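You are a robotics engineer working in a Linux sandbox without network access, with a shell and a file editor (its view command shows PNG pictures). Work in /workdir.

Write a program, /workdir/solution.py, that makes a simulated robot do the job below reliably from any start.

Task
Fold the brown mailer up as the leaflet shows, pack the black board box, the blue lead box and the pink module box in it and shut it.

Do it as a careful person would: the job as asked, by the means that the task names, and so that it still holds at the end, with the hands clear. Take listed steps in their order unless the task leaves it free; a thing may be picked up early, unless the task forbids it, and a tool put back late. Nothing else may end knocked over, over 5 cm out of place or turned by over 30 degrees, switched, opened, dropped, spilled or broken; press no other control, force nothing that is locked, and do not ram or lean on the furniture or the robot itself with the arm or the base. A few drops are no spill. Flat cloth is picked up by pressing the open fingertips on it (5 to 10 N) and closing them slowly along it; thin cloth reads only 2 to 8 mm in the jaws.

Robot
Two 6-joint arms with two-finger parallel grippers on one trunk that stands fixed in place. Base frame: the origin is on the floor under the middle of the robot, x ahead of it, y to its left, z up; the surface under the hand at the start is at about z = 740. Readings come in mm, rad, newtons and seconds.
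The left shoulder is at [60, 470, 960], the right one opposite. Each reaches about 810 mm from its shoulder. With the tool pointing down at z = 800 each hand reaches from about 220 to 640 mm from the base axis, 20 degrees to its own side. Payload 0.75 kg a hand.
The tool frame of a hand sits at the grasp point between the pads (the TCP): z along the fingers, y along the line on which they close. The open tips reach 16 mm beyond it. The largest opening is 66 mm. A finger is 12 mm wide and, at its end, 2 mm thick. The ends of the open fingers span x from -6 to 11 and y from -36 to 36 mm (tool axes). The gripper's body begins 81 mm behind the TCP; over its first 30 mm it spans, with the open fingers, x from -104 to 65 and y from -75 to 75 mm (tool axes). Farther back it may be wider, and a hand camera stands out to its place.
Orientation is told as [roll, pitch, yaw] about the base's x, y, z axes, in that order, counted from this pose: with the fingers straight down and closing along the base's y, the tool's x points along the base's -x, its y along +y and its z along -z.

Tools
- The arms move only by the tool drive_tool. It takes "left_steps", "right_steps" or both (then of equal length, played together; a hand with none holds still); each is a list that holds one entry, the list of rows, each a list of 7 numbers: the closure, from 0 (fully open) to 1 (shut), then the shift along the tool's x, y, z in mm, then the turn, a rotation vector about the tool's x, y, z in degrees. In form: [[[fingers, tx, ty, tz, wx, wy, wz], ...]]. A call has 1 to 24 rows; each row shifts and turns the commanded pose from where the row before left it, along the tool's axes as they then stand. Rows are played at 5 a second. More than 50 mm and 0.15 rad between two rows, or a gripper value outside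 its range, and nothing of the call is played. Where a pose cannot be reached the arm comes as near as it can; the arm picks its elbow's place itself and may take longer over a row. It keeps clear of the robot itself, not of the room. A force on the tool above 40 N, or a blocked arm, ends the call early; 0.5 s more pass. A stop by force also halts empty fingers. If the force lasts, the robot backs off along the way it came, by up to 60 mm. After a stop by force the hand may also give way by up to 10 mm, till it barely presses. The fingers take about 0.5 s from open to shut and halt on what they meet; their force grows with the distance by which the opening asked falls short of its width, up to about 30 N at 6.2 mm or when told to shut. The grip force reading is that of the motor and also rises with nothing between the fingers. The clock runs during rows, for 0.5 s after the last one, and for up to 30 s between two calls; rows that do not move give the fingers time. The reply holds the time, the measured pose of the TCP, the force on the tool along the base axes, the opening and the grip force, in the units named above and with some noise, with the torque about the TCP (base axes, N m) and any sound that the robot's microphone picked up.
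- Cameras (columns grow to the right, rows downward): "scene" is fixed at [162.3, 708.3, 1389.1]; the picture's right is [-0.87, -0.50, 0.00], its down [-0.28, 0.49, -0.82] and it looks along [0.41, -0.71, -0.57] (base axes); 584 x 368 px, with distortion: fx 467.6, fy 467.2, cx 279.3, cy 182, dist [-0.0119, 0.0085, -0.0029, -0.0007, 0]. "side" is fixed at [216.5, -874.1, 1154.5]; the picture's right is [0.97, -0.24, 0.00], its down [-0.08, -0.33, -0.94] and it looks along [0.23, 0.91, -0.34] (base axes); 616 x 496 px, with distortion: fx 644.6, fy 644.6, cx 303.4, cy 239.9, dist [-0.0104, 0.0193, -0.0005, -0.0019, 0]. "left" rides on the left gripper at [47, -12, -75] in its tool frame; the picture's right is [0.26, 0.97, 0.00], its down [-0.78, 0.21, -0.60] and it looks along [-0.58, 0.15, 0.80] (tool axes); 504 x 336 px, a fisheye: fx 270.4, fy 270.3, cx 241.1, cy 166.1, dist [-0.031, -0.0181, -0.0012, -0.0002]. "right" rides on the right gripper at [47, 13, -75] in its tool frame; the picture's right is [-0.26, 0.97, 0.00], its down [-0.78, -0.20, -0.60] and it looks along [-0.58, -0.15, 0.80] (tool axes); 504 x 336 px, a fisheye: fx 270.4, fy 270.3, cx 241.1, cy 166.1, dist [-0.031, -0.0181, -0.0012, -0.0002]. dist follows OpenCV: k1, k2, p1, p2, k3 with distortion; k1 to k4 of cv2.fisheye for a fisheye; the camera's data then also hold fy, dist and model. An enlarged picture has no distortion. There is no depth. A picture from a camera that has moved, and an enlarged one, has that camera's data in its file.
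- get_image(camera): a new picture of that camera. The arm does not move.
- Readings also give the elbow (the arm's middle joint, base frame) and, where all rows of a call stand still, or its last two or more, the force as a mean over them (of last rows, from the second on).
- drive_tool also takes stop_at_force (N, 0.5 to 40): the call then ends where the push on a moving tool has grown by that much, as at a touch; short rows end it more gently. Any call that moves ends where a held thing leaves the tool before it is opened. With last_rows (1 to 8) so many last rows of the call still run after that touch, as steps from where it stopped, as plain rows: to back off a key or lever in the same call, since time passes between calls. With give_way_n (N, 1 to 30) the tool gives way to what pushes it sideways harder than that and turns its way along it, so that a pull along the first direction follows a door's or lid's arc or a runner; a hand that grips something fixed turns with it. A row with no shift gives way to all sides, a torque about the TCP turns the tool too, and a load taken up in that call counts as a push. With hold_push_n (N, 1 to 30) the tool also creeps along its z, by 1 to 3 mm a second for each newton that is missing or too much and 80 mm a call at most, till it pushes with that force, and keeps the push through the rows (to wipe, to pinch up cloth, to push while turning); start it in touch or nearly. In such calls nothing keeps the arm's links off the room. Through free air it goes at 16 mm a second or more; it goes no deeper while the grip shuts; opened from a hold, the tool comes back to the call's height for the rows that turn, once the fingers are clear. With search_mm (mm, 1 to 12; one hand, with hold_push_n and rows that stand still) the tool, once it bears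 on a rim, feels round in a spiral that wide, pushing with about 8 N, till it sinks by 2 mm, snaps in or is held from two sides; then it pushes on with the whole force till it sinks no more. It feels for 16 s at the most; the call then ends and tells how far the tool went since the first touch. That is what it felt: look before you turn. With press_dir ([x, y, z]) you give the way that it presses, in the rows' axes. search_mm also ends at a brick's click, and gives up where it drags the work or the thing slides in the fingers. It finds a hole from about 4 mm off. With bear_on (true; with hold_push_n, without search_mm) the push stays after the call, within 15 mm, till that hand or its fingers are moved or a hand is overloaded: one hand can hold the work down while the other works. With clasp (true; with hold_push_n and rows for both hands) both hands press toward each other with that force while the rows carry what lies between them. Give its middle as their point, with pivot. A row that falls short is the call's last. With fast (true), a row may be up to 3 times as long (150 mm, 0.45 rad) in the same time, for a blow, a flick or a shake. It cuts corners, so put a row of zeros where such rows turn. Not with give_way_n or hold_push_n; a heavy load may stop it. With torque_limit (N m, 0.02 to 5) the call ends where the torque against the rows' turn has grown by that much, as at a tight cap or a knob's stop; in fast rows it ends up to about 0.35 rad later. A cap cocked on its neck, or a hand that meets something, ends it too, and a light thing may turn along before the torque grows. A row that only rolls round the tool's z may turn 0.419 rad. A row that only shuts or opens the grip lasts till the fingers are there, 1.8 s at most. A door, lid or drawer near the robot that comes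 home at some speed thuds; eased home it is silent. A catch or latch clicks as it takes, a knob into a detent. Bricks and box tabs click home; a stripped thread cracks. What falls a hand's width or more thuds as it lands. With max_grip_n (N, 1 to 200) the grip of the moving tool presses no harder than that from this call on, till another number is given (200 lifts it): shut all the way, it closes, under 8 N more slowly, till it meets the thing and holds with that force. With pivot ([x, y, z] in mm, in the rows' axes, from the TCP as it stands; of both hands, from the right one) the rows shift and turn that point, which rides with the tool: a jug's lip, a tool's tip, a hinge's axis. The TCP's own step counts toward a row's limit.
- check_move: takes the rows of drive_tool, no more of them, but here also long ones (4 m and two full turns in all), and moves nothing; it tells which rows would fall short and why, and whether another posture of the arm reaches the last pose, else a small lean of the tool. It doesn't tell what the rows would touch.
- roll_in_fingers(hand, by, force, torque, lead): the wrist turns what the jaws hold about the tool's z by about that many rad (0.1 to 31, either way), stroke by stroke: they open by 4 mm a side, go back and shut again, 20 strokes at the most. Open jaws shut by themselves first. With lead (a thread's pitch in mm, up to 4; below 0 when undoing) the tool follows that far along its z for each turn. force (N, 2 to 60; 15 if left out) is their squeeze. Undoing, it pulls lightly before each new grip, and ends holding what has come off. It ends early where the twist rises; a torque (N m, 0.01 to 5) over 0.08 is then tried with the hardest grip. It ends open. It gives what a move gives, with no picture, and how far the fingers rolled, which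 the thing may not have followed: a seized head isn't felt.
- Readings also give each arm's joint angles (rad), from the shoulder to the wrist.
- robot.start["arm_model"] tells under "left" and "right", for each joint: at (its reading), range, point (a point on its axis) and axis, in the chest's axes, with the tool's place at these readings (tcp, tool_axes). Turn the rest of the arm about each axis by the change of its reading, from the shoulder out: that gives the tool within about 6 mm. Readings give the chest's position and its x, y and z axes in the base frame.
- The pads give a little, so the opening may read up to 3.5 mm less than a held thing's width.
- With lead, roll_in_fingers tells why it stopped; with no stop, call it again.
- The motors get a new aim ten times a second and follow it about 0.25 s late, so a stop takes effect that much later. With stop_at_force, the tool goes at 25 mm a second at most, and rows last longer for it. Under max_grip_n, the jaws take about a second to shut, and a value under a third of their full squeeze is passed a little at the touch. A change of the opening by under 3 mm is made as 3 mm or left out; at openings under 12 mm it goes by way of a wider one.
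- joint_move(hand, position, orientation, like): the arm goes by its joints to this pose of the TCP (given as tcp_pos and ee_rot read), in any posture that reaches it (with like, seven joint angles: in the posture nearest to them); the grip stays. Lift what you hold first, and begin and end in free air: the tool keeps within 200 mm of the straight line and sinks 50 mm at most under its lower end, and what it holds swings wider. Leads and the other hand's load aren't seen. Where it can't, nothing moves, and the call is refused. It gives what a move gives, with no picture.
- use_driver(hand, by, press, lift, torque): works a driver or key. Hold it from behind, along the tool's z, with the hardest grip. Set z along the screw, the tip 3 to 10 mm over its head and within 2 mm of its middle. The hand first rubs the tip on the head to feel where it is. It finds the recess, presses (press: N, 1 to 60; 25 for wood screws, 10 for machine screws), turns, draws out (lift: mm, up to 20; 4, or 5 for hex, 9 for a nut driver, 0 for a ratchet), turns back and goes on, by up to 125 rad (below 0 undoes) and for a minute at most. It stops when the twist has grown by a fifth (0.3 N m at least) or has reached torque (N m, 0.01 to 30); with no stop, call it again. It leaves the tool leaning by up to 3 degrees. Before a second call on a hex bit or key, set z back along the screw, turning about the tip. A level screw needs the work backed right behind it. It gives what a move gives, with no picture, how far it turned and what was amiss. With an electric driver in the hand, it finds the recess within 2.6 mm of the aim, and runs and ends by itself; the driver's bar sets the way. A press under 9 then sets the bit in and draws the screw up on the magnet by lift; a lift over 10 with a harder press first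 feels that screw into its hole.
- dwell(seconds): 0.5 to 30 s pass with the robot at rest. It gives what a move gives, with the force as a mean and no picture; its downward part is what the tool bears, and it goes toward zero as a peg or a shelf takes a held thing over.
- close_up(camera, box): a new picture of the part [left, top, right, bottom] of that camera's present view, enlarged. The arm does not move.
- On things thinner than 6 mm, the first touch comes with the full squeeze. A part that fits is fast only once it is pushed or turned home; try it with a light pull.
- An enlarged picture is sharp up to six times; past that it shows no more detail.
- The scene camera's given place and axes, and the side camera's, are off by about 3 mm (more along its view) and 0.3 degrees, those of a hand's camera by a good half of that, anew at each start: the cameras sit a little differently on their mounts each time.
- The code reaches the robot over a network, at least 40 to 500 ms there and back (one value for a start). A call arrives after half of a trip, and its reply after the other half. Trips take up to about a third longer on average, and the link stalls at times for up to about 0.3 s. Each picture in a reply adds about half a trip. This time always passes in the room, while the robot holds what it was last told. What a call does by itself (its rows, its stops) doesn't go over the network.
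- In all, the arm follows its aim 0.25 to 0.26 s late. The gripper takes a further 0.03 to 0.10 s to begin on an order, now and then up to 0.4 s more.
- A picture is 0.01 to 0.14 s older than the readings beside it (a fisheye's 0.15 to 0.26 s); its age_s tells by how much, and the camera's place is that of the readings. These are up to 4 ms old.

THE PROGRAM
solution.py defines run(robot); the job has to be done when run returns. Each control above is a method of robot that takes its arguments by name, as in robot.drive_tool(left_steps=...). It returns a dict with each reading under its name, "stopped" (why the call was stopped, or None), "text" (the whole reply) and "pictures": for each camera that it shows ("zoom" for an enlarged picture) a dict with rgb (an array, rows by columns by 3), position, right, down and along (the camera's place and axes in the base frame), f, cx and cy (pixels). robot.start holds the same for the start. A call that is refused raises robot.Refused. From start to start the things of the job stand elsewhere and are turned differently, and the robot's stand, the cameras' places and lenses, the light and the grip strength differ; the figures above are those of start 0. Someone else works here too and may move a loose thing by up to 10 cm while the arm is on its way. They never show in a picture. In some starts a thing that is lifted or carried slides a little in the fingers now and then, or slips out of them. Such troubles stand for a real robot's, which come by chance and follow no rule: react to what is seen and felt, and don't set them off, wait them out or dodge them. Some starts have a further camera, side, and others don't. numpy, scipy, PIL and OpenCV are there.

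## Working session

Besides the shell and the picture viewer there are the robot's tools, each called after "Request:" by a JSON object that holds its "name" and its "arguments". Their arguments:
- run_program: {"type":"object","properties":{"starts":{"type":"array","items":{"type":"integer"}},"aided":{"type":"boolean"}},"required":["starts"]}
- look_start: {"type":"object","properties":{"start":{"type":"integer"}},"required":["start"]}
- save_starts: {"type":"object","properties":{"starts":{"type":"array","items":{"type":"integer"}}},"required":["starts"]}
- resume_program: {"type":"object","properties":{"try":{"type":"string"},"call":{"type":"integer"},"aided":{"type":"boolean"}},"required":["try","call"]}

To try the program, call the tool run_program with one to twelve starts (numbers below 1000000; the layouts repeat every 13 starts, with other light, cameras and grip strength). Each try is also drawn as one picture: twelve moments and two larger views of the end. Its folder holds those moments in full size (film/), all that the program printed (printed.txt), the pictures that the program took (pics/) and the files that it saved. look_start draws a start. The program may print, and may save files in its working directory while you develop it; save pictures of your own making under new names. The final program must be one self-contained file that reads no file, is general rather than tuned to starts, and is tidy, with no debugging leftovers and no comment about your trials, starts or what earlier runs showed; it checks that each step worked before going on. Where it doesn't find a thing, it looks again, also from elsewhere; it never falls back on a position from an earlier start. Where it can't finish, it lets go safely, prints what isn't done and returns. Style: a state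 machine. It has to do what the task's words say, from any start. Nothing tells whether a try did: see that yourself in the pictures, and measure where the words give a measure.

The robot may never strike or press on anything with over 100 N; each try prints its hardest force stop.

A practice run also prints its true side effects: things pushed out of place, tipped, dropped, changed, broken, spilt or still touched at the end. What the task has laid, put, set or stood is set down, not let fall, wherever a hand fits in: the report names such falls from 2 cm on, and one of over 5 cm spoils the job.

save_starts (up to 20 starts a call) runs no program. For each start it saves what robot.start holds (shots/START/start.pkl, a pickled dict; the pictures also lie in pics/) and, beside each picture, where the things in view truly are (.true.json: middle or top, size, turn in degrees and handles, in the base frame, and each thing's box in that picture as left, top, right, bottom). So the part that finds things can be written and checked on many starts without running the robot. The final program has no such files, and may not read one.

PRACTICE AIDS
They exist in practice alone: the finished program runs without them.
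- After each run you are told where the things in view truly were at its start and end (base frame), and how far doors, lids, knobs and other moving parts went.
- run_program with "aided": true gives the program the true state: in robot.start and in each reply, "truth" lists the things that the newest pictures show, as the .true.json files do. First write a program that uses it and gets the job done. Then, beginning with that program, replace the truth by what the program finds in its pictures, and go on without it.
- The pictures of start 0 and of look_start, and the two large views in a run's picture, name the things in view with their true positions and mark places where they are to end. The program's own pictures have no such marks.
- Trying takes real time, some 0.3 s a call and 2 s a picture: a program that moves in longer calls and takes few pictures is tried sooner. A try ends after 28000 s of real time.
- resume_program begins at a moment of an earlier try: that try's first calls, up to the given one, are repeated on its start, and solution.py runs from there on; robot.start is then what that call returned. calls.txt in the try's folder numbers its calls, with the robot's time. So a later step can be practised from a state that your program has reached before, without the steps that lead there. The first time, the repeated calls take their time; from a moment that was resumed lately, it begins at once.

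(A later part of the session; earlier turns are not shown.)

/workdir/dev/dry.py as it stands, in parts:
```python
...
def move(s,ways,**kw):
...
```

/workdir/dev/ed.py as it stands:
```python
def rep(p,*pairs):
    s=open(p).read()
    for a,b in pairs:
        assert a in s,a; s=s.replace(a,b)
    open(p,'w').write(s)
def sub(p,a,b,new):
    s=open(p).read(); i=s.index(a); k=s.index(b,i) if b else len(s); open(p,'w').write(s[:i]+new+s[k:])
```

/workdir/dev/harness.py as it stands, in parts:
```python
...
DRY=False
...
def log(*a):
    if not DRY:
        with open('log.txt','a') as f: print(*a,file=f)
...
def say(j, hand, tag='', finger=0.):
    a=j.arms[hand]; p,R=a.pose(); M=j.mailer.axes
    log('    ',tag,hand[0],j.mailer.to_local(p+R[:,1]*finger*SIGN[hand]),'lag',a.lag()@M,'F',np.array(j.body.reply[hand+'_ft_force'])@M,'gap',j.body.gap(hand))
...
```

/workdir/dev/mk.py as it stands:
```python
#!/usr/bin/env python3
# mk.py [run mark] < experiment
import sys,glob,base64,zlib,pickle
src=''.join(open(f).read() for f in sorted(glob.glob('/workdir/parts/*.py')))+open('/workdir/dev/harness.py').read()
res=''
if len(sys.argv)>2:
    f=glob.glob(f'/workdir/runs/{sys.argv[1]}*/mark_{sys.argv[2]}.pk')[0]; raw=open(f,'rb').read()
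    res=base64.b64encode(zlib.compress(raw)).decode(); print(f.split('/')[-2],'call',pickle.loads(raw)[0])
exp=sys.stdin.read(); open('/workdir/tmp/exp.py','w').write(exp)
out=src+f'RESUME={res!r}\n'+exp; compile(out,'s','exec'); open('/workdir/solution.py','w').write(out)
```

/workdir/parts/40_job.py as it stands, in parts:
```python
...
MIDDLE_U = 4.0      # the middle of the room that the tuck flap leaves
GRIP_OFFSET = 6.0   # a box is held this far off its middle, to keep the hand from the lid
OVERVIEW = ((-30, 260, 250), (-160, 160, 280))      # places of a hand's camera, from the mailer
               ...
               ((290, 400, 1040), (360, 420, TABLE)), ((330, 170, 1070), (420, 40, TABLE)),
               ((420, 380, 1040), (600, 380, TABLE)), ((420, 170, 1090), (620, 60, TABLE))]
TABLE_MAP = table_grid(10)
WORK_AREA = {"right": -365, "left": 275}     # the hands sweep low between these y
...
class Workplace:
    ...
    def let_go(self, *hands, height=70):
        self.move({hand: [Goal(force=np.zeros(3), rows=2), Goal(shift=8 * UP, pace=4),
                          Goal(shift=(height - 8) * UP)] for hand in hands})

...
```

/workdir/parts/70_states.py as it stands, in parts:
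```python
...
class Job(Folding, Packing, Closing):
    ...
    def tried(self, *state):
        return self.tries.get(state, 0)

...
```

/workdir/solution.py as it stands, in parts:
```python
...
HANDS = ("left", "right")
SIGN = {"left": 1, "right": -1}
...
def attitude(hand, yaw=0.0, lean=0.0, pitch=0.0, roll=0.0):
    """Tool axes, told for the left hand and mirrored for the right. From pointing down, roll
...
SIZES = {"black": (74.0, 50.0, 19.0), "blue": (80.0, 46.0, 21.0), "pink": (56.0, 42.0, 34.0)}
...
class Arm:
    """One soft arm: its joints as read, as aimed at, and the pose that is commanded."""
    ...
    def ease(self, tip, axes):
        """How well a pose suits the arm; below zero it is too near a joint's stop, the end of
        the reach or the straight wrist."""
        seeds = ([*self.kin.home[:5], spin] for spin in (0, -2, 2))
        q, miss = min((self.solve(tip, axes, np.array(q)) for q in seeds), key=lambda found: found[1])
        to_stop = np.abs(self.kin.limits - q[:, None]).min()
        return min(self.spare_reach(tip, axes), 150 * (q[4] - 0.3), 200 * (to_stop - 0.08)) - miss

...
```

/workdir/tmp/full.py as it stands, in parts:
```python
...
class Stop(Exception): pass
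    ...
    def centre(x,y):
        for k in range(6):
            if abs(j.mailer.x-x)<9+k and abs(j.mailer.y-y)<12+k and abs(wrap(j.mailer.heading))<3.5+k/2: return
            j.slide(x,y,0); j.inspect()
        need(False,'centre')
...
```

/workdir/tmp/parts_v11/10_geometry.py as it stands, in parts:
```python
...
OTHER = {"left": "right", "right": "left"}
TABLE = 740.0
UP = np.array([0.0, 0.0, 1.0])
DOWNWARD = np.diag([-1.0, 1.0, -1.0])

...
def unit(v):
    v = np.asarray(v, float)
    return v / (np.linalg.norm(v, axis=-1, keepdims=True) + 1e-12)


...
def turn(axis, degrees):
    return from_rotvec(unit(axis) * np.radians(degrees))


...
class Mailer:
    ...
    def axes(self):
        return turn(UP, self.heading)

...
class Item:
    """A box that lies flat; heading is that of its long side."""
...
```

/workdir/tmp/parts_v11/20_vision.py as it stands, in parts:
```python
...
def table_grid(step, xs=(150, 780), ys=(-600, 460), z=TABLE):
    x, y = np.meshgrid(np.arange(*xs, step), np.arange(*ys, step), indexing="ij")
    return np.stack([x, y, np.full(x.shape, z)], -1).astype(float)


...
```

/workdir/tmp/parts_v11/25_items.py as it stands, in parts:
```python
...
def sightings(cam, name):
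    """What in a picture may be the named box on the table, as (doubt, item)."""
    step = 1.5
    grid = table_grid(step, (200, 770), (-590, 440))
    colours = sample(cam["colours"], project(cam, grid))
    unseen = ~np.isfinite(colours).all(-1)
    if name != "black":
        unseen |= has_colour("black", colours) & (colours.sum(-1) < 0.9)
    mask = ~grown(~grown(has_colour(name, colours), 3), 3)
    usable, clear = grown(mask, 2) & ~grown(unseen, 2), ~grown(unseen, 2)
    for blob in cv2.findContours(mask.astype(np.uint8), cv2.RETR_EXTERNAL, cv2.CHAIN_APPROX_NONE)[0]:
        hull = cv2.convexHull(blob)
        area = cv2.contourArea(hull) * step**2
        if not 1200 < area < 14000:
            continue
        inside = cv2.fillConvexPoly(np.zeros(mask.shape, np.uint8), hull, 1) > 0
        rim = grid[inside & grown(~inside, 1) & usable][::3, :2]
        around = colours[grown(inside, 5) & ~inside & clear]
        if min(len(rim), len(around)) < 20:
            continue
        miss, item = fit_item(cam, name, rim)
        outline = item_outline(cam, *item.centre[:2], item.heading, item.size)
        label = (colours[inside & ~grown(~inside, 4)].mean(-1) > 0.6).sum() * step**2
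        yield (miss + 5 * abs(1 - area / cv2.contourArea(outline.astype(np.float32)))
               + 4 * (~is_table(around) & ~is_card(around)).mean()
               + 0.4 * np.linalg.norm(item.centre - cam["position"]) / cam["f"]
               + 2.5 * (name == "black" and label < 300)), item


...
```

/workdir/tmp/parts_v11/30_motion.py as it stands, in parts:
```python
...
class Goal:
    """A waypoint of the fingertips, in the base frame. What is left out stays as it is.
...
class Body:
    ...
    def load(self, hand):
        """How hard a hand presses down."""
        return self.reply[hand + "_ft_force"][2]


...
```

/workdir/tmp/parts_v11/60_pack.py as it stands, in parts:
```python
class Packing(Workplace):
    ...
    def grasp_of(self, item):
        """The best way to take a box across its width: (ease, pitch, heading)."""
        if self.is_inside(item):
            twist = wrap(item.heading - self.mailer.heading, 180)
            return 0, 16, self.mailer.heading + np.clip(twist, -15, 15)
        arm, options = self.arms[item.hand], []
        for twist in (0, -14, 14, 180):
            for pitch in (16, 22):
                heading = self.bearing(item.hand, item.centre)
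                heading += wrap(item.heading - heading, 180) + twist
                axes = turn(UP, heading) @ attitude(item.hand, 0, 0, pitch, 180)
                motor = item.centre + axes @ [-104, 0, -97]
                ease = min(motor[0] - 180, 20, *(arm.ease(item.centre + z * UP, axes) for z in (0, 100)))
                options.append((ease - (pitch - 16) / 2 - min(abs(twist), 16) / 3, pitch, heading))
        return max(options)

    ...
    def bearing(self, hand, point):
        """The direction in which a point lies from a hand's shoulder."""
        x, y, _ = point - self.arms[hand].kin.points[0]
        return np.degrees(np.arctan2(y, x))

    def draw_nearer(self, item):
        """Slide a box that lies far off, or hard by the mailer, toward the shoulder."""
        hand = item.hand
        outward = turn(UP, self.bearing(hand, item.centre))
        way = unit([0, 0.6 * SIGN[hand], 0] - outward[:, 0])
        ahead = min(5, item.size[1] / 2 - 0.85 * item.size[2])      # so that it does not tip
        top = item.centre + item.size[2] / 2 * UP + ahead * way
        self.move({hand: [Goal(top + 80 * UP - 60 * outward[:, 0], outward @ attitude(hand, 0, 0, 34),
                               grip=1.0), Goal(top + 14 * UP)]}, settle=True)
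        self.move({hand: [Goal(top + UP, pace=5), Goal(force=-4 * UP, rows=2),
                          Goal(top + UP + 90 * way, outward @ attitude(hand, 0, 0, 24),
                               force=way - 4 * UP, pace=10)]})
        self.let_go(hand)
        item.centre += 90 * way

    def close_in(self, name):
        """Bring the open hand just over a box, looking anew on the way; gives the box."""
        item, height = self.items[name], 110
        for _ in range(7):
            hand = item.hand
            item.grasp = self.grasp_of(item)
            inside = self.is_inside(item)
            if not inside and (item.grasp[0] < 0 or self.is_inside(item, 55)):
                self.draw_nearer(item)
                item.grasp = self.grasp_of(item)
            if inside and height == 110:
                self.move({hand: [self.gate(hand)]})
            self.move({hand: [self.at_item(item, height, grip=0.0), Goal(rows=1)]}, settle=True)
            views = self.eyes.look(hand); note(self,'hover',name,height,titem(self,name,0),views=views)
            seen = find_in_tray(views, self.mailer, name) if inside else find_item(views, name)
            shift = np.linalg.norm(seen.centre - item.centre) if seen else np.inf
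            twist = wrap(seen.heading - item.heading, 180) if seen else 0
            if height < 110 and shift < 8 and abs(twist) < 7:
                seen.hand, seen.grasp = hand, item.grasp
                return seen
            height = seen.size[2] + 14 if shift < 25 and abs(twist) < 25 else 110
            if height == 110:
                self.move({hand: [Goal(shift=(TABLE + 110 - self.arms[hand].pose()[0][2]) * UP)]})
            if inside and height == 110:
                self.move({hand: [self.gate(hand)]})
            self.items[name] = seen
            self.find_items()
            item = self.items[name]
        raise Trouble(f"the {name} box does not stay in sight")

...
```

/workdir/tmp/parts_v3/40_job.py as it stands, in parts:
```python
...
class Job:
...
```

View /workdir/tmp/m.png

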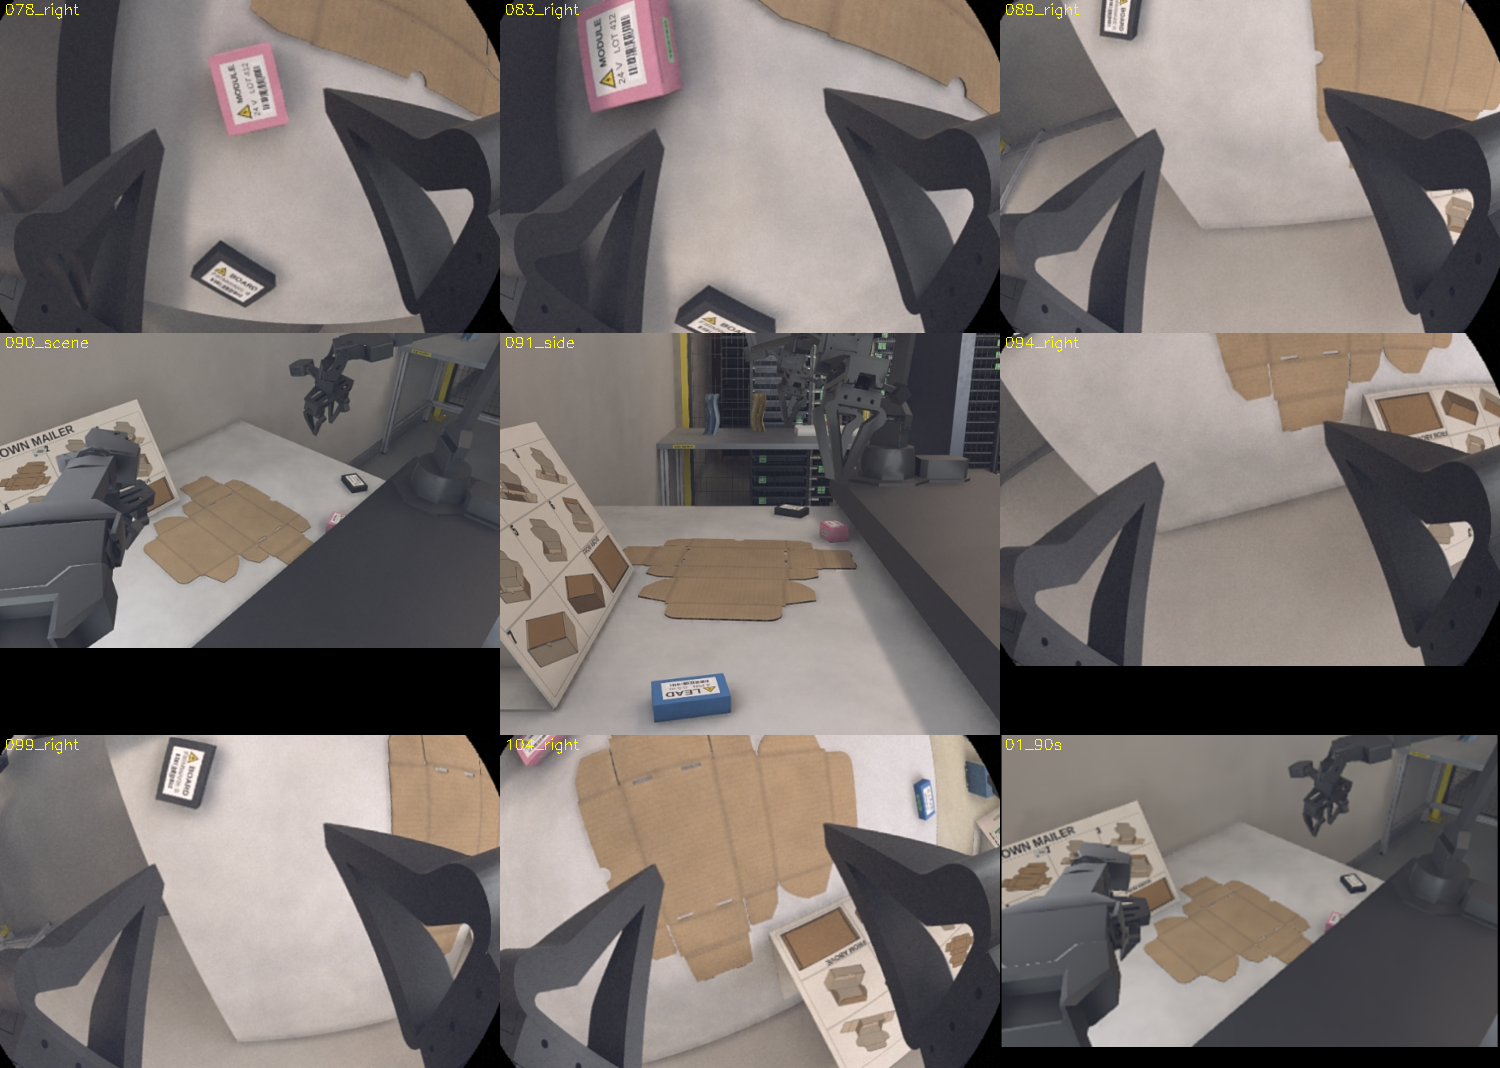

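```bash
cd /workdir; sed -n 140,268p parts/10_geometry.py | grep -n "class Item" -A42; sed -n 1,110p parts/20_vision.py; grep -n FINGER_SECTIONS -A4 parts/2*.py | head -20
```

```text
118:class Item:
119-    """A box that lies flat; heading is that of its long side."""
120-
121-    def __init__(self, name, x, y, heading, size=None, floor=TABLE):
122-        self.name, self.heading, self.size = name, heading, size or SIZES[name]
123-        self.floor, self.centre = floor, np.array([x, y, floor + self.size[2] / 2])
124-        self.grip_height = max(5.0, self.size[2] - 16)
125-        self.hand, self.grasp = "left" if y > 0 else "right", None
126-
127-    def corners(self):
128-        spans = np.array([(a, b, 0) for a in (-0.5, 0.5) for b in (-0.5, 0.5)]) * self.size
129-        return (self.centre + spans @ turn(UP, self.heading).T)[:, :2]


# ---------------------------------------------------------------- pictures

# Cuts through a finger: place along the tool's z, span in x, span outward from the pad.
FINGER_SECTIONS = [(19, (-6, 9), (-1.5, 4)), (-14, (-17, 18), (1, 19)), (-44, (-30, 26), (4, 36)),
                   (-70, (-36, 26), (5, 50))]


def project(cam, points):
    """Pixels of base-frame points; points that the lens cannot see land far outside."""
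    d = np.asarray(points, float) - cam["position"]
    x, y, z = d @ cam["right"], d @ cam["down"], d @ cam["along"]
    k = cam.get("dist")
    if cam.get("model") == "fisheye":
        r = np.hypot(x, y) + 1e-9
        t = np.minimum(np.arctan2(r, z), 1.5)
        scale = t * (1 + k[0] * t**2 + k[1] * t**4 + k[2] * t**6 + k[3] * t**8) / r
        scale = np.where(t > 1.2, scale * (1 + 10 * (t - 1.2)), scale)
        a, b = x * scale, y * scale
    else:
        z = np.maximum(z, 1.0)
        a, b = np.clip(x / z, -3, 3), np.clip(y / z, -3, 3)
        if k is not None:
            r2 = np.minimum(a * a + b * b, 1.5)
            radial = 1 + k[0] * r2 + k[1] * r2**2 + k[4] * r2**3
            a, b = (a * radial + 2 * k[2] * a * b + k[3] * (r2 + 2 * a * a),
                    b * radial + k[2] * (r2 + 2 * b * b) + 2 * k[3] * a * b)
    return np.stack([cam["cx"] + cam["f"] * a, cam["cy"] + cam.get("fy", cam["f"]) * b], -1)


def moved_camera(cam, rot, shift):
    """The camera after the rigid motion p -> rot p + shift."""
    moved = {key: rot @ cam[key] for key in ("right", "down", "along")}
    return dict(cam, position=rot @ cam["position"] + shift, **moved)


def nudged_camera(cam, nudge):
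    """The camera shifted (mm) and turned (degrees) in its own axes."""
    axes = np.column_stack([cam["right"], cam["down"], cam["along"]])
    rot = from_rotvec(axes @ np.radians(nudge[3:]))
    return moved_camera(cam, rot, cam["position"] + axes @ nudge[:3] - rot @ cam["position"])


def sample(image, pixels):
    if not pixels.size:
        return np.zeros(pixels.shape[:-1] + image.shape[2:], np.float32)
    pixels = pixels.astype(np.float32)
    return cv2.remap(image, pixels[..., 0], pixels[..., 1], cv2.INTER_LINEAR,
                     borderValue=(np.nan,) * 4)


def grown(mask, cells):
    return cv2.dilate(mask.astype(np.uint8), np.ones((2 * cells + 1,) * 2, np.uint8)) > 0


def table_grid(step, xs=(150, 780), ys=(-600, 460), z=TABLE):
    x, y = np.meshgrid(np.arange(*xs, step), np.arange(*ys, step), indexing="ij")
    return np.stack([x, y, np.full(x.shape, z)], -1).astype(float)


def table_colour(cam):
    """The colour that the bare table top has in a picture, or None if it shows too little."""
    seen = sample(cam["rgb"].astype(np.float32),
                  project(cam, table_grid(10, (250, 620), (-480, 380)))).reshape(-1, 3)
    seen = seen[np.isfinite(seen).all(1)]
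    if len(seen) < 60:
        return None
    return np.median(seen[seen[:, 2] >= np.percentile(seen[:, 2], 80)], 0) + 1


def balanced(cam, white):
    """A picture's colours with the table as white, and NaN for what is hidden."""
    colours = cv2.GaussianBlur(cam["rgb"].astype(np.float32), (0, 0), 0.6) / np.float32(white)
    if "hidden" in cam:
        colours[cam["hidden"]] = np.nan
    return colours


def brownness(colours):
    return (colours[..., 0] - colours[..., 2]) / (colours.sum(-1) + 0.06)


def is_card(colours):
    total = colours.sum(-1) + 0.06
    green = (2 * colours[..., 1] - colours[..., 0] - colours[..., 2]) / total
    return (brownness(colours) > 0.075) & (np.abs(green) < 0.075) & (total > 0.35)


def is_table(colours):
    return (np.abs(brownness(colours)) < 0.04) & (colours.mean(-1) > 0.55)


def find_blank(views):
    """Match the flat blank's shape with a top view of the table; gives it and a score to 1."""
    step, half = 5.0, 62
    grid = table_grid(step)
    votes, count = np.zeros(grid.shape[:2]), np.zeros(grid.shape[:2])
    for cam in views:
        colours = sample(cam["colours"], project(cam, grid))
        card, table = is_card(colours), is_table(colours)
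        votes += card * 1.0 - table
        count += card | table
    votes = cv2.copyMakeBorder((votes / np.maximum(count, 1)).astype(np.float32),
                               half, half, half, half, cv2.BORDER_CONSTANT, value=0)
    best = (-1.0, None)
    for heading in range(-180, 180, 3):
        shape = np.zeros((2 * half + 1,) * 2, np.uint8)
        for outline in OUTLINES.values():
            cells = (outline @ turn(UP, heading).T)[:, 1::-1] / step + half
parts/20_vision.py:6:FINGER_SECTIONS = [(19, (-6, 9), (-1.5, 4)), (-14, (-17, 18), (1, 19)), (-44, (-30, 26), (4, 36)),
parts/20_vision.py-7-                   (-70, (-36, 26), (5, 50))]
parts/20_vision.py-8-
parts/20_vision.py-9-
parts/20_vision.py-10-def project(cam, points):
--
parts/25_items.py:8:        points = np.array([(x, side * (gap / 2 + y), z) for z, xs, ys in FINGER_SECTIONS
parts/25_items.py-9-                           for x in np.linspace(*xs, 5) for y in ys])
parts/25_items.py-10-        pixels = project(cam, tcp + points @ axes.T)
parts/25_items.py-11-        cv2.fillConvexPoly(hidden, cv2.convexHull(np.round(pixels).astype(np.int32)), 1)
parts/25_items.py-12-    return hidden > 0
```

```bash
cd /workdir; python3 - <<'E'
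import glob,json
seen={}
for d in sorted(glob.glob('shots/*')):
    try: n=int(d.split('/')[-1])
    except: continue
    it={}
    for f in glob.glob(d+'/**/*.true.json',recursive=True):
        j=json.load(open(f)); j=j if isinstance(j,list) else j.get('things',j)
        for t in j:
            if isinstance(t,dict) and t['name'].split()[0] in('black','blue','pink') and 'box' in t['name']: it[t['name'].split()[0]]=(round(t['centre'][0]),round(t['centre'][1]),round(t['yaw']))
    seen.setdefault(n%13,{}).update(it)
for k in sorted(seen): print(k,seen[k])
E
cat dev/dry.py | head -60; cat dev/lg.sh; cat dev/ed.py
```

```text
0 {'black': (497, -342, -174), 'blue': (441, 276, 47), 'pink': (647, -234, -85)}
1 {'black': (588, -415, -79), 'blue': (612, 226, 164), 'pink': (500, -314, -111)}
2 {'black': (342, -472, 70), 'blue': (451, 279, -8), 'pink': (538, -341, -135)}
3 {'black': (348, -380, 141), 'blue': (452, 225, -5), 'pink': (465, -290, -82)}
4 {'black': (574, -363, -156), 'blue': (557, 314, -136), 'pink': (446, -351, 108)}
5 {'black': (491, -435, 21), 'blue': (567, 263, -77), 'pink': (413, -306, 126)}
6 {'black': (514, -387, -41), 'blue': (586, 242, 13), 'pink': (663, -162, -165)}
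7 {'black': (668, -170, -155), 'blue': (407, 272, -6), 'pink': (327, -406, 159)}
8 {'black': (362, -307, -28), 'blue': (461, 249, -11), 'pink': (526, -339, 49)}
9 {'black': (659, -226, -8), 'blue': (543, 303, -94), 'pink': (414, -323, 179)}
10 {'black': (637, -208, 85), 'blue': (385, 238, -59), 'pink': (414, -385, -52)}
11 {'black': (487, -369, 12), 'blue': (419, 238, -33), 'pink': (591, -288, 110)}
12 {'black': (290, -478, -31), 'blue': (525, 289, 37), 'pink': (280, -291, 112)}
# dry run of solution.py (a resume experiment): reach and clearance
import sys,numpy as np,pickle,traceback
sys.path.insert(0,'/workdir/dev'); import clr
G={'__name__':'sol'}; exec(open('/workdir/solution.py').read(),G)
class Fake:
    Refused=KeyError; start=pickle.load(open('/workdir/shots/5/start.pkl','rb'))
    def dwell(s,**kw): return {}
    def drive_tool(s,**kw):
        r={'stopped':None,'text':'click click' if kw.get('max_grip_n')==8 else ''}
        for h,a in J[0].arms.items():
            q=np.zeros(7); q[[0,1,3,4,5,6]]=a.aim; r[h+'_joint angles']=q; r[h+'_finger_gap']=max(6,66*(1-a.grip)); r[h+'_ft_force']=np.zeros(3)
        return r
J=[]; ob=G['begin']
def begin(r):
    J.append(ob(r))
    if J[0].mailer is None: J[0].mailer=G['Mailer'](*[float(a) for a in (sys.argv[sys.argv.index('-m')+1] if '-m' in sys.argv else '322,14,6').split(',')])
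    return J[0]
import json,glob
LAY=int(sys.argv[sys.argv.index('-l')+1]) if '-l' in sys.argv else 5
def fi(s):
    names=s.lost()
    if not names: return
    s.items['none']=None
    for f in glob.glob(f'/workdir/shots/{LAY}/pics/*.true.json'):
        d=json.load(open(f))
        for t in (d if isinstance(d,list) else d['things']):
            if t['name'].split()[0] in names: n=t['name'].split()[0]; s.items[n]=G['Item'](n,*t['centre'][:2],t['yaw'])
    s.eyes.look=lambda *a,**k:[]
    try: ofi(s)
    except G['Trouble'] as e:
        if 'reach' in str(e): raise
    s.items.pop('none'); s.bare=np.ones(G['TABLE_MAP'].shape[:2],bool)
ofi=G['Job'].find_items; G['Job'].find_items=fi; G['find_item']=lambda v,n:J[0].items.get(n); G['find_in_tray']=lambda v,m,n:G['Item'](n,*m.to_base([4,G['PACKING'][n],0])[:2],m.heading,floor=743) if n in G['PACKING'] else None; G['Job'].check_grip=lambda s:0; G['has_moved']=lambda *a:False; G['track']=lambda v,m,c:m; G['Job'].survey=lambda s:0; G['Eyes'].look=lambda *a,**k:[]; G['titem']=lambda *a:0
G['begin']=begin; G['DRY']=True
oon=G['Job'].on
def on(s,hand,panel,point,angles,*a,**k):
    g=oon(s,hand,panel,point,angles,*a,**k); g.angles={G['sided'](hand,n):v for n,v in angles.items()}; return g
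G['Job'].on=on
om=G['Body'].move; sh=G['short']
def move(s,ways,**kw):
    plans={}; states={}
    for h,goals in ways.items():
        a=s.arms[h]; keep=(a.aim,a.grip,a.force); plans[h]=[]; states[h]=[]
        try:
            for g in goals:
                p=a.plan([g]); plans[h]+=p; states[h]+=[getattr(g,'angles',None)]*len(p); a.aim,a.grip,a.force=p[-1]
        finally: a.aim,a.grip,a.force=keep
    n=max(map(len,plans.values())); low=gap=q5=plate=lim=1e9; jump=0; spare=1e9; hit={}; ang={}
    for i in range(n):
        C={}
        for h in ways:
            st=states[h][min(i,len(states[h])-1)]; ang={**ang,**st} if st else {k:v for k,v in ang.items() if len(ways)>1}
        m=J[0].mailer.supposing(ang)
        for h,a in s.arms.items():
            q,g=(plans[h][min(i,len(plans[h])-1)][:2] if h in plans else (a.aim,a.grip)); p,R=a.pose(q)
            B=p+clr.BODY@R.T; F=clr.fingers(g); Fw=p+F@R.T; C[h]=np.vstack([B[::7],Fw[::5]])
            if h in plans or ang:
                for k,(d,_,near) in clr.panel_dist(G,m,B).items():
                    if d<6: hit.setdefault(h[0]+'BODY-'+(sh(k) if ' ' in k else k),[]).append((i,d))
                for k,(d,_,near) in clr.panel_dist(G,m,Fw).items():
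#!/bin/bash
# lg.sh run from to
grep -v "^     [0-9]\|^      l \|   find\|^table\|lower\|^     down" /workdir/runs/$1/log.txt | awk -v a="MARK $2" -v b="MARK ${3:-zzz}" 'index($0,a){p=1} index($0,b){p=0} p' | sed 's/; the commanded pose is now the measured one//; s/ (the readings are from.*//' | cut -c1-${W:-150}
def rep(p,*pairs):
    s=open(p).read()
    for a,b in pairs:
        assert a in s,a; s=s.replace(a,b)
    open(p,'w').write(s)
def sub(p,a,b,new):
    s=open(p).read(); i=s.index(a); k=s.index(b,i) if b else len(s); open(p,'w').write(s[:i]+new+s[k:])
```

```bash
cd /workdir; sed -n 60,100p dev/dry.py; python3 - <<'E'
import pickle,numpy as np
G={'__name__':'s'}; exec(open('solution.py').read(),G); globals().update(G)
st=pickle.load(open('shots/5/start.pkl','rb'))
print(np.round(st['arm_model']['right']['range'],2).tolist(), SIZES)
for hand in HANDS:
    a=Arm(st,hand)
    for pitch in (0,-10,-20,-30):
        print(hand,pitch,[[round(a.ease(np.array([x,SIGN[hand]*y,768.]),attitude(hand,0,0,pitch))) for y in (150,250,350,450,520)] for x in (205,290,360)])
E
```

```text
                for k,(d,_,near) in clr.panel_dist(G,m,Fw).items():
                    if len(near) and (h in plans or -F[near,2].min()>8): hit.setdefault(h[0]+'-'+(sh(k) if ' ' in k else k),[]).append((i,-F[near,2].min()))
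            if h in plans:
                low=min(low,B[:,2].min()-740); q5=min(q5,abs(np.degrees(q[4]))); pr=plans[h][min(i,len(plans[h]))-1][0] if i else a.aim; jump=max(jump,np.degrees(np.abs(q-pr).max()))
                qc=q+a.lead(q,plans[h][min(i,len(plans[h])-1)][2]); spare=min(spare,a.spare_reach(*a.pose(qc)))
                plate=min(plate,np.maximum(B[:,0]-180,B[:,2]-833).min()); lim=min(lim,np.degrees(np.minimum(q-a.kin.limits[:,0],a.kin.limits[:,1]-q).min()))
        gap=min(gap,np.linalg.norm(C['left'][:,None]-C['right'],axis=2).min())
    msg=[f'{k} {v:.0f}' for k,v,t in(('low',low,low<15),('hands',gap,gap<35),('q5',q5,q5<15),('jump',jump,jump>14),('plate',plate,plate<15),('lim',lim,lim<8),('spare',spare,spare<22)) if t]
    msg+=[f"{k}[{v[0][0]}-{v[-1][0]}/{n} {(min if 'BODY' in k else max)(x[1] for x in v):.0f}]" for k,v in hit.items() if 'BODY' in k or max(x[1] for x in v)>(5 if '-a' not in sys.argv else -1) and '-b' not in sys.argv]
    if msg or '-v' in sys.argv:
        fr=[f for f in traceback.extract_stack() if f.filename=='<string>' and f.name not in('move','play')]
        print('>'.join(f'{f.name}:{f.lineno-L0 if f.lineno>L0 else f.lineno}' for f in fr[-2:]),*msg,*([{h[0]:np.degrees(p[-1][0]).round() for h,p in plans.items()}] if '-v' in sys.argv else []))
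    om(s,ways,**kw)
L0=open('/workdir/solution.py').read().split('\nRESUME=')[0].count('\n')+2
G['Body'].move=move
try: G['run'](Fake()); print('dry ok')
except Exception as e:
    print('DRY FAIL',repr(e),[(f.name,f.lineno-L0 if f.lineno>L0 else f.lineno) for f in traceback.extract_tb(e.__traceback__) if f.filename=='<string>'])
[[-3.05, 3.05], [-1.82, 1.22], [0.0, 0.0], [0.03, 3.11], [-3.05, 3.05], [-1.83, 2.2], [-3.05, 3.05]] {'black': (74.0, 50.0, 19.0), 'blue': (80.0, 46.0, 21.0), 'pink': (56.0, 42.0, 34.0)}
left 0 [[56, 33, 17, 11, 11], [69, 47, 32, 26, 27], [83, 62, 48, 43, 43]]
left -10 [[74, 56, 44, 40, 40], [93, 75, 63, 59, 59], [99, 93, 82, 77, 78]]
left -20 [[97, 80, 71, 67, 67], [107, 103, 93, 89, 90], [81, 111, 114, 110, 110]]
left -30 [[115, 106, 96, 92, 93], [88, 117, 122, 118, 119], [59, 89, 108, 115, 114]]
right 0 [[56, 33, 17, 11, 12], [69, 47, 32, 26, 27], [84, 62, 48, 43, 43]]
right -10 [[75, 56, 44, 40, 40], [93, 75, 63, 59, 59], [99, 93, 82, 77, 78]]
right -20 [[97, 80, 71, 67, 67], [107, 103, 93, 89, 90], [81, 111, 114, 110, 110]]
right -30 [[115, 106, 96, 92, 93], [88, 117, 122, 118, 119], [59, 89, 108, 115, 114]]
```

```bash
cd /workdir; python3 - <<'E'
import sys; sys.path.insert(0,'dev')
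from ed import rep,sub
rep('parts/10_geometry.py',("TABLE = 740.0\n","TABLE = 740.0\nSTAND_X, STAND_Z = 180.0, 833.0     # the upper front edge of the stand that bears the arms\n"))
rep('parts/25_items.py',("""    grid = table_grid(step, (200, 770), (-590, 440))
""","""    x, _, z = cam["position"]
    nearest = STAND_X + 5 + max(0, STAND_X - x) * (STAND_Z - TABLE) / max(z - STAND_Z, 100)
    grid = table_grid(step, (nearest, 770), (-590, 440))
"""))
rep('parts/40_job.py',("""((420, 170, 1090), (620, 60, TABLE))]""","""((420, 170, 1090), (620, 60, TABLE)),
               ((300, 220, 1030), (240, 230, TABLE)), ((300, 400, 1030), (240, 430, TABLE))]"""),
("GRIP_OFFSET = 6.0 ","HAND_CORNERS = np.array([(-104, 0, -97), (0, 80, -90), (0, -80, -90)])      # from the fingertips\nGRIP_OFFSET = 6.0 "))
rep('parts/60_pack.py',("""                motor = item.centre + axes @ [-104, 0, -97]
                ease = min(motor[0] - 180, 20, *(arm.ease(item.centre + z * UP, axes) for z in (0, 100)))
""","""                room = (item.centre + HAND_CORNERS @ axes.T)[:, 0].min() - STAND_X
                ease = min(room, 20, *(arm.ease(item.centre + z * UP, axes) for z in (0, 100)))
"""),("self.draw_nearer(item)","self.draw_clear(item)"))
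sub('parts/60_pack.py','    def draw_nearer','    def close_in','''    def draw_clear(self, item):
        """Slide a box to where it can be gripped: out from the robot's stand if it lies hard by
        that, else, from far off or from hard by the mailer, toward the shoulder."""
        hand = item.hand
        if item.centre[0] < STAND_X + 100:
            way = unit([420 - item.centre[0], WORK_AREA[hand] + 55 * SIGN[hand] - item.centre[1], 0])
            first = last = attitude(hand, 0, 0, -24)
        else:
            outward = turn(UP, self.bearing(hand, item.centre))
            way = unit([0, 0.6 * SIGN[hand], 0] - outward[:, 0])
            first, last = (outward @ attitude(hand, 0, 0, pitch) for pitch in (34, 24))
        ahead = min(5, item.size[1] / 2 - 0.85 * item.size[2])      # so that it does not tip
        top = item.centre + item.size[2] / 2 * UP + ahead * way
        self.move({hand: [Goal(top - 100 * first[:, 2], first, grip=1.0), Goal(top + 14 * UP)]},
                  settle=True)
        self.move({hand: [Goal(top + UP, pace=5), Goal(force=-4 * UP, rows=2),
                          Goal(top + UP + 90 * way, last, force=way - 4 * UP, pace=10)]})
        say(self,hand,'drawn')
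        self.let_go(hand)
        item.centre += 90 * way

''')
E
echo "" | python3 dev/mk.py; python3 dev/dry.py -b -l 12 2>&1 | grep "FAIL\|dry ok\|lim\|DONE\|Error\|plate" | grep -v jump
cat > tmp/e1.py <<'E'
_fi=Job.do_search
def do_search(s):
    _fi(s)
    if DRY and s.tried('search')==1:
        s.items['pink']=Item('pink',219,-269,112); s.items['black']=Item('black',215,-470,10); s.items['blue']=Item('blue',206,250,90)
Job.do_search=do_search
UNTIL='centre'
E
python3 dev/mk.py < tmp/e1.py; python3 dev/dry.py -b -l 12 2>&1 | cut -c1-150 | head -30
```

```text
hold:1052>pin:1044 plate 11
hold:1052>pin:1045 plate 11
start_front_crease:1370>let_go:1074 plate 11
ALL DONE
dry ok
inspect:1167>look_at_mailer:1159 jump 24
 .. centre_3301
dry ok
```

```bash
cd /workdir; echo "UNTIL='centre'" | python3 dev/mk.py
```

```text
(no output)
```

Request:
{"name": "run_program", "arguments": {"starts": [50153], "aided": true}}

```text
start 50153: the program ran to its end; ended at 121 s after 91 calls; force stops 0; side effects: none; picture: runs/121_start50153/film.png
truly, at the start (base frame, mm): brown mailer middle [429.0, -142.0, 741.0], turned -4.0 degrees; black board box middle [290.0, -478.0, 749.0], turned -31.0 degrees; brown mailer inside top [429.0, -138.0, 743.0], turned -4.0 degrees; blue lead box middle [525.0, 289.0, 750.0], turned 37.0 degrees; pink module box middle [280.0, -291.0, 757.0], turned 112.0 degrees; brown mailer left lid wing middle [327.0, 35.0, 741.0], turned to 0.0 degrees (shut 90.0, open 0.0); brown mailer lid middle [440.0, 27.0, 741.0], turned to -0.0 degrees (shut 90.0, open 0.0); brown mailer left back ear middle [310.0, -50.0, 741.0], turned to 0.0 degrees (shut 90.0, open 0.0); brown mailer back wall middle [435.0, -56.0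, 741.0], turned to -0.0 degrees (shut 90.0, open 0.0); brown mailer tuck flap middle [445.0, 107.0, 741.0], turned to -0.0 degrees (shut 90.0, open 0.0); brown mailer left outer wall middle [297.0, -134.0, 741.0], turned to -0.0 degrees (shut 90.0, open 0.0); brown mailer left wall top middle [265.0, -132.0, 741.0], turned to 0.0 degrees (shut 90.0, open 0.0); brown mailer left inner wall middle [233.0, -130.0, 741.0], turned to 0.0 degrees (shut 90.0, open 0.0); brown mailer right lid wing middle [553.0, 21.0, 741.0], turned to 0.0 degrees (shut 90.0, open 0.0); brown mailer front wall middle [424.0, -227.0, 741.0], turned to 0.0 degrees (shut 90.0, open 0.0); brown mailer right back ear middle [559.0, -66.0, 741.0], turned to 0.0 degrees (shut 90.0, open 0.0)
truly, at the end (base frame, mm): brown mailer middle [429.0, -142.0, 741.0], turned -4.0 degrees; black board box middle [290.0, -478.0, 749.0], turned -31.0 degrees; brown mailer inside top [429.0, -138.0, 743.0], turned -4.0 degrees; blue lead box middle [472.0, 342.0, 750.0], turned 12.0 degrees; pink module box middle [405.0, -421.0, 757.0], turned -172.0 degrees; brown mailer left front ear middle [299.0, -218.0, 741.0], turned to -0.0 degrees (shut 90.0, open 0.0); brown mailer left lid wing middle [327.0, 35.0, 741.0], turned to 0.0 degrees (shut 90.0, open 0.0); brown mailer left outer wall middle [297.0, -134.0, 741.0], turned to -0.0 degrees (shut 90.0, open 0.0); brown mailer left wall top middle [265.0, -132.0, 741.0], turned to 0.0 degrees (shut 90.0, open 0.0); brown mailer front wall middle [424.0, -227.0, 741.0], turned to 0.0 degrees (shut 90.0, open 0.0); brown mailer left back ear middle [310.0, -50.0, 741.0], turned to 0.0 degrees (shut 90.0, open 0.0); brown mailer left inner wall middle [233.0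, -130.0, 741.0], turned to 0.0 degrees (shut 90.0, open 0.0); brown mailer lid middle [440.0, 27.0, 741.0], turned to -0.0 degrees (shut 90.0, open 0.0); brown mailer tuck flap middle [445.0, 107.0, 741.0], turned to -0.0 degrees (shut 90.0, open 0.0); brown mailer back wall middle [435.0, -56.0, 741.0], turned to -0.0 degrees (shut 90.0, open 0.0); brown mailer right front ear middle [548.0, -234.0, 741.0], turned to -0.0 degrees (shut 90.0, open 0.0)
truly, parts that move: brown mailer left lid wing turns from 90 (shut) to 0 (open) degrees: 0 at the start, 0 to 0 on the way, 0 at the end; brown mailer lid turns from 90 (shut) to 0 (open) degrees: -0 at the start, -0 to -0 on the way, -0 at the end; brown mailer left back ear turns from 90 (shut) to 0 (open) degrees: 0 at the start, 0 to 0 on the way, 0 at the end; brown mailer back wall turns from 90 (shut) to 0 (open) degrees: -0 at the start, -0 to -0 on the way, -0 at the end; brown mailer tuck flap turns from 90 (shut) to 0 (open) degrees: -0 at the start, -0 to -0 on the way, -0 at the end; brown mailer left outer wall turns from 90 (shut) to 0 (open) degrees: -0 at the start, -0 to -0 on the way, -0 at the end; brown mailer left wall top turns from 90 (shut) to 0 (open) degrees: 0 at the start, 0 to 0 on the way, 0 at the end; brown mailer left inner wall turns from 90 (shut) to 0 (open) degrees: 0 at the start, 0 to 0 on the way, 0 at the end
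 .. centre_3301
```

```bash
cd /workdir; cut -c1-170 runs/121_start50153/log.txt | grep -v "lower"; grep -n "^hover\|^     picked" runs/121_start50153/log.txt | wc -l
```

```text
MARK survey1 0 t=0
   glance 0 77583 77583
   glance 0 185502 185502
survey 0.7655215859413147 2267 [array([-0.2, -0.2,  0.5, -0.6,  2.1,  4.1]), array([ 0.4, -0.1,  0.2, -0.4,  0.8,  2.6])]
MARK search1 27 t=23
table
   find black 3.4 (array([ 285.1, -474.4,  749.5]), 148, 19.0)
   find blue 1.8 (array([521.1, 293.4, 750.5]), 217, 21.0)
   find pink 1.6 (array([ 273.5, -290.4,  757. ]), 112, 34.0)
MARK clear_blue1 32 t=35
hover blue 110 ('true', [525.0, 289.0, 750.0], 37.0, 0)
   find blue 1.1 (array([517. , 293. , 750.5]), 37, 21.0)
hover blue 35.0 ('true', [525.0, 289.0, 750.0], 37.0, 0)
   find blue 0.9 (array([517.5, 292.9, 750.5]), 37, 21.0)
     picked l [431.3 -61.1   3. ] lag [-2.1  2.2 -2. ] F [0.8 0.4 2.9] gap 44.6
MARK clear_pink1 58 t=75
hover pink 110 ('true', [280.0, -291.0, 757.0], 112.0, 0)
   find pink 1.0 (array([ 275.7, -289.6,  757. ]), 112, 34.0)
hover pink 48.0 ('true', [280.0, -291.0, 757.0], 112.0, 0)
   find pink 0.7 (array([ 275.6, -289.3,  757. ]), 112, 34.0)
     picked r [-164.1  135.8   17.4] lag [-0.5 -1.1 -0.6] F [-1.  -0.1  3.3] gap 41.2
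LOOK 91 424 -140 86.6 err -5.0 2.4 0.6 |
MARK centre_3301 91 t=120
real 82.38370990753174
6
```

```bash
cd /workdir; cat > tmp/e2.py <<'E'
_fi=Job.do_search
def do_search(s):
    _fi(s)
    if s.tried('search')==1:
        rng=np.random.default_rng(int(s.mailer.x*100))
        near=min((i for i in s.items.values() if i.hand=='right'),key=lambda i:i.centre[0])
        for it in (near,s.items['blue']):
            h=it.hand; P=attitude(h,0,0,-12)
            top=it.centre+it.size[2]/2*UP
            y=max(it.centre[1],290) if h=='left' else min(it.centre[1],-300)
            end=np.array([rng.uniform(203,240),y,top[2]]); w=unit(end-top)
            s.move({h:[Goal(top+90*UP,P if top[0]<430 else attitude(h,0,0,10),grip=1.0),Goal(top+14*UP)]},settle=True)
            s.move({h:[Goal(top+UP,pace=5),Goal(force=-4*UP,rows=2),Goal(end+UP,P,force=w-4*UP,pace=12)]})
            s.let_go(h,height=100); s.items[it.name]=None; log('DRAGGED',it.name,end)
        if DRY: s.items.update(blue=Item('blue',210,290,0),**{near.name:Item(near.name,210,-300,0)})
Job.do_search=do_search
UNTIL='centre'
E
python3 dev/mk.py < tmp/e2.py; for l in 2 3 7 8; do python3 dev/dry.py -b -l $l 2>&1 | cut -c1-150 | grep -v jump | head; done
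```

```text
lower:1694>sink:1687 plate 14
lower:1694>sink:1687 plate 8
do_clear:2039>pick:1706 plate 8
do_clear:2039>pick:1707 plate 8
do_clear:2039>pick:1711 plate 14
lower:1694>sink:1687 plate 8
do_clear:2039>pick:1706 plate 8
do_clear:2039>pick:1707 plate 8
do_clear:2039>pick:1711 plate 14
 .. centre_3301
lower:1694>sink:1687 plate 14
lower:1694>sink:1687 plate 8
do_clear:2039>pick:1706 plate 8
do_clear:2039>pick:1707 plate 8
do_clear:2039>pick:1711 plate 14
lower:1694>sink:1687 plate 8
do_clear:2039>pick:1706 plate 8
do_clear:2039>pick:1707 plate 8
do_clear:2039>pick:1711 plate 14
 .. centre_3301
lower:1694>sink:1687 plate 8
do_clear:2039>pick:1706 plate 8
do_clear:2039>pick:1707 plate 8
do_clear:2039>pick:1711 plate 14
 .. centre_3301
dry ok
lower:1694>sink:1687 plate 14
lower:1694>sink:1687 plate 8
do_clear:2039>pick:1706 plate 8
do_clear:2039>pick:1707 plate 8
do_clear:2039>pick:1711 plate 14
lower:1694>sink:1687 plate 8
do_clear:2039>pick:1706 plate 8
do_clear:2039>pick:1707 plate 8
do_clear:2039>pick:1711 plate 14
 .. centre_3301
```

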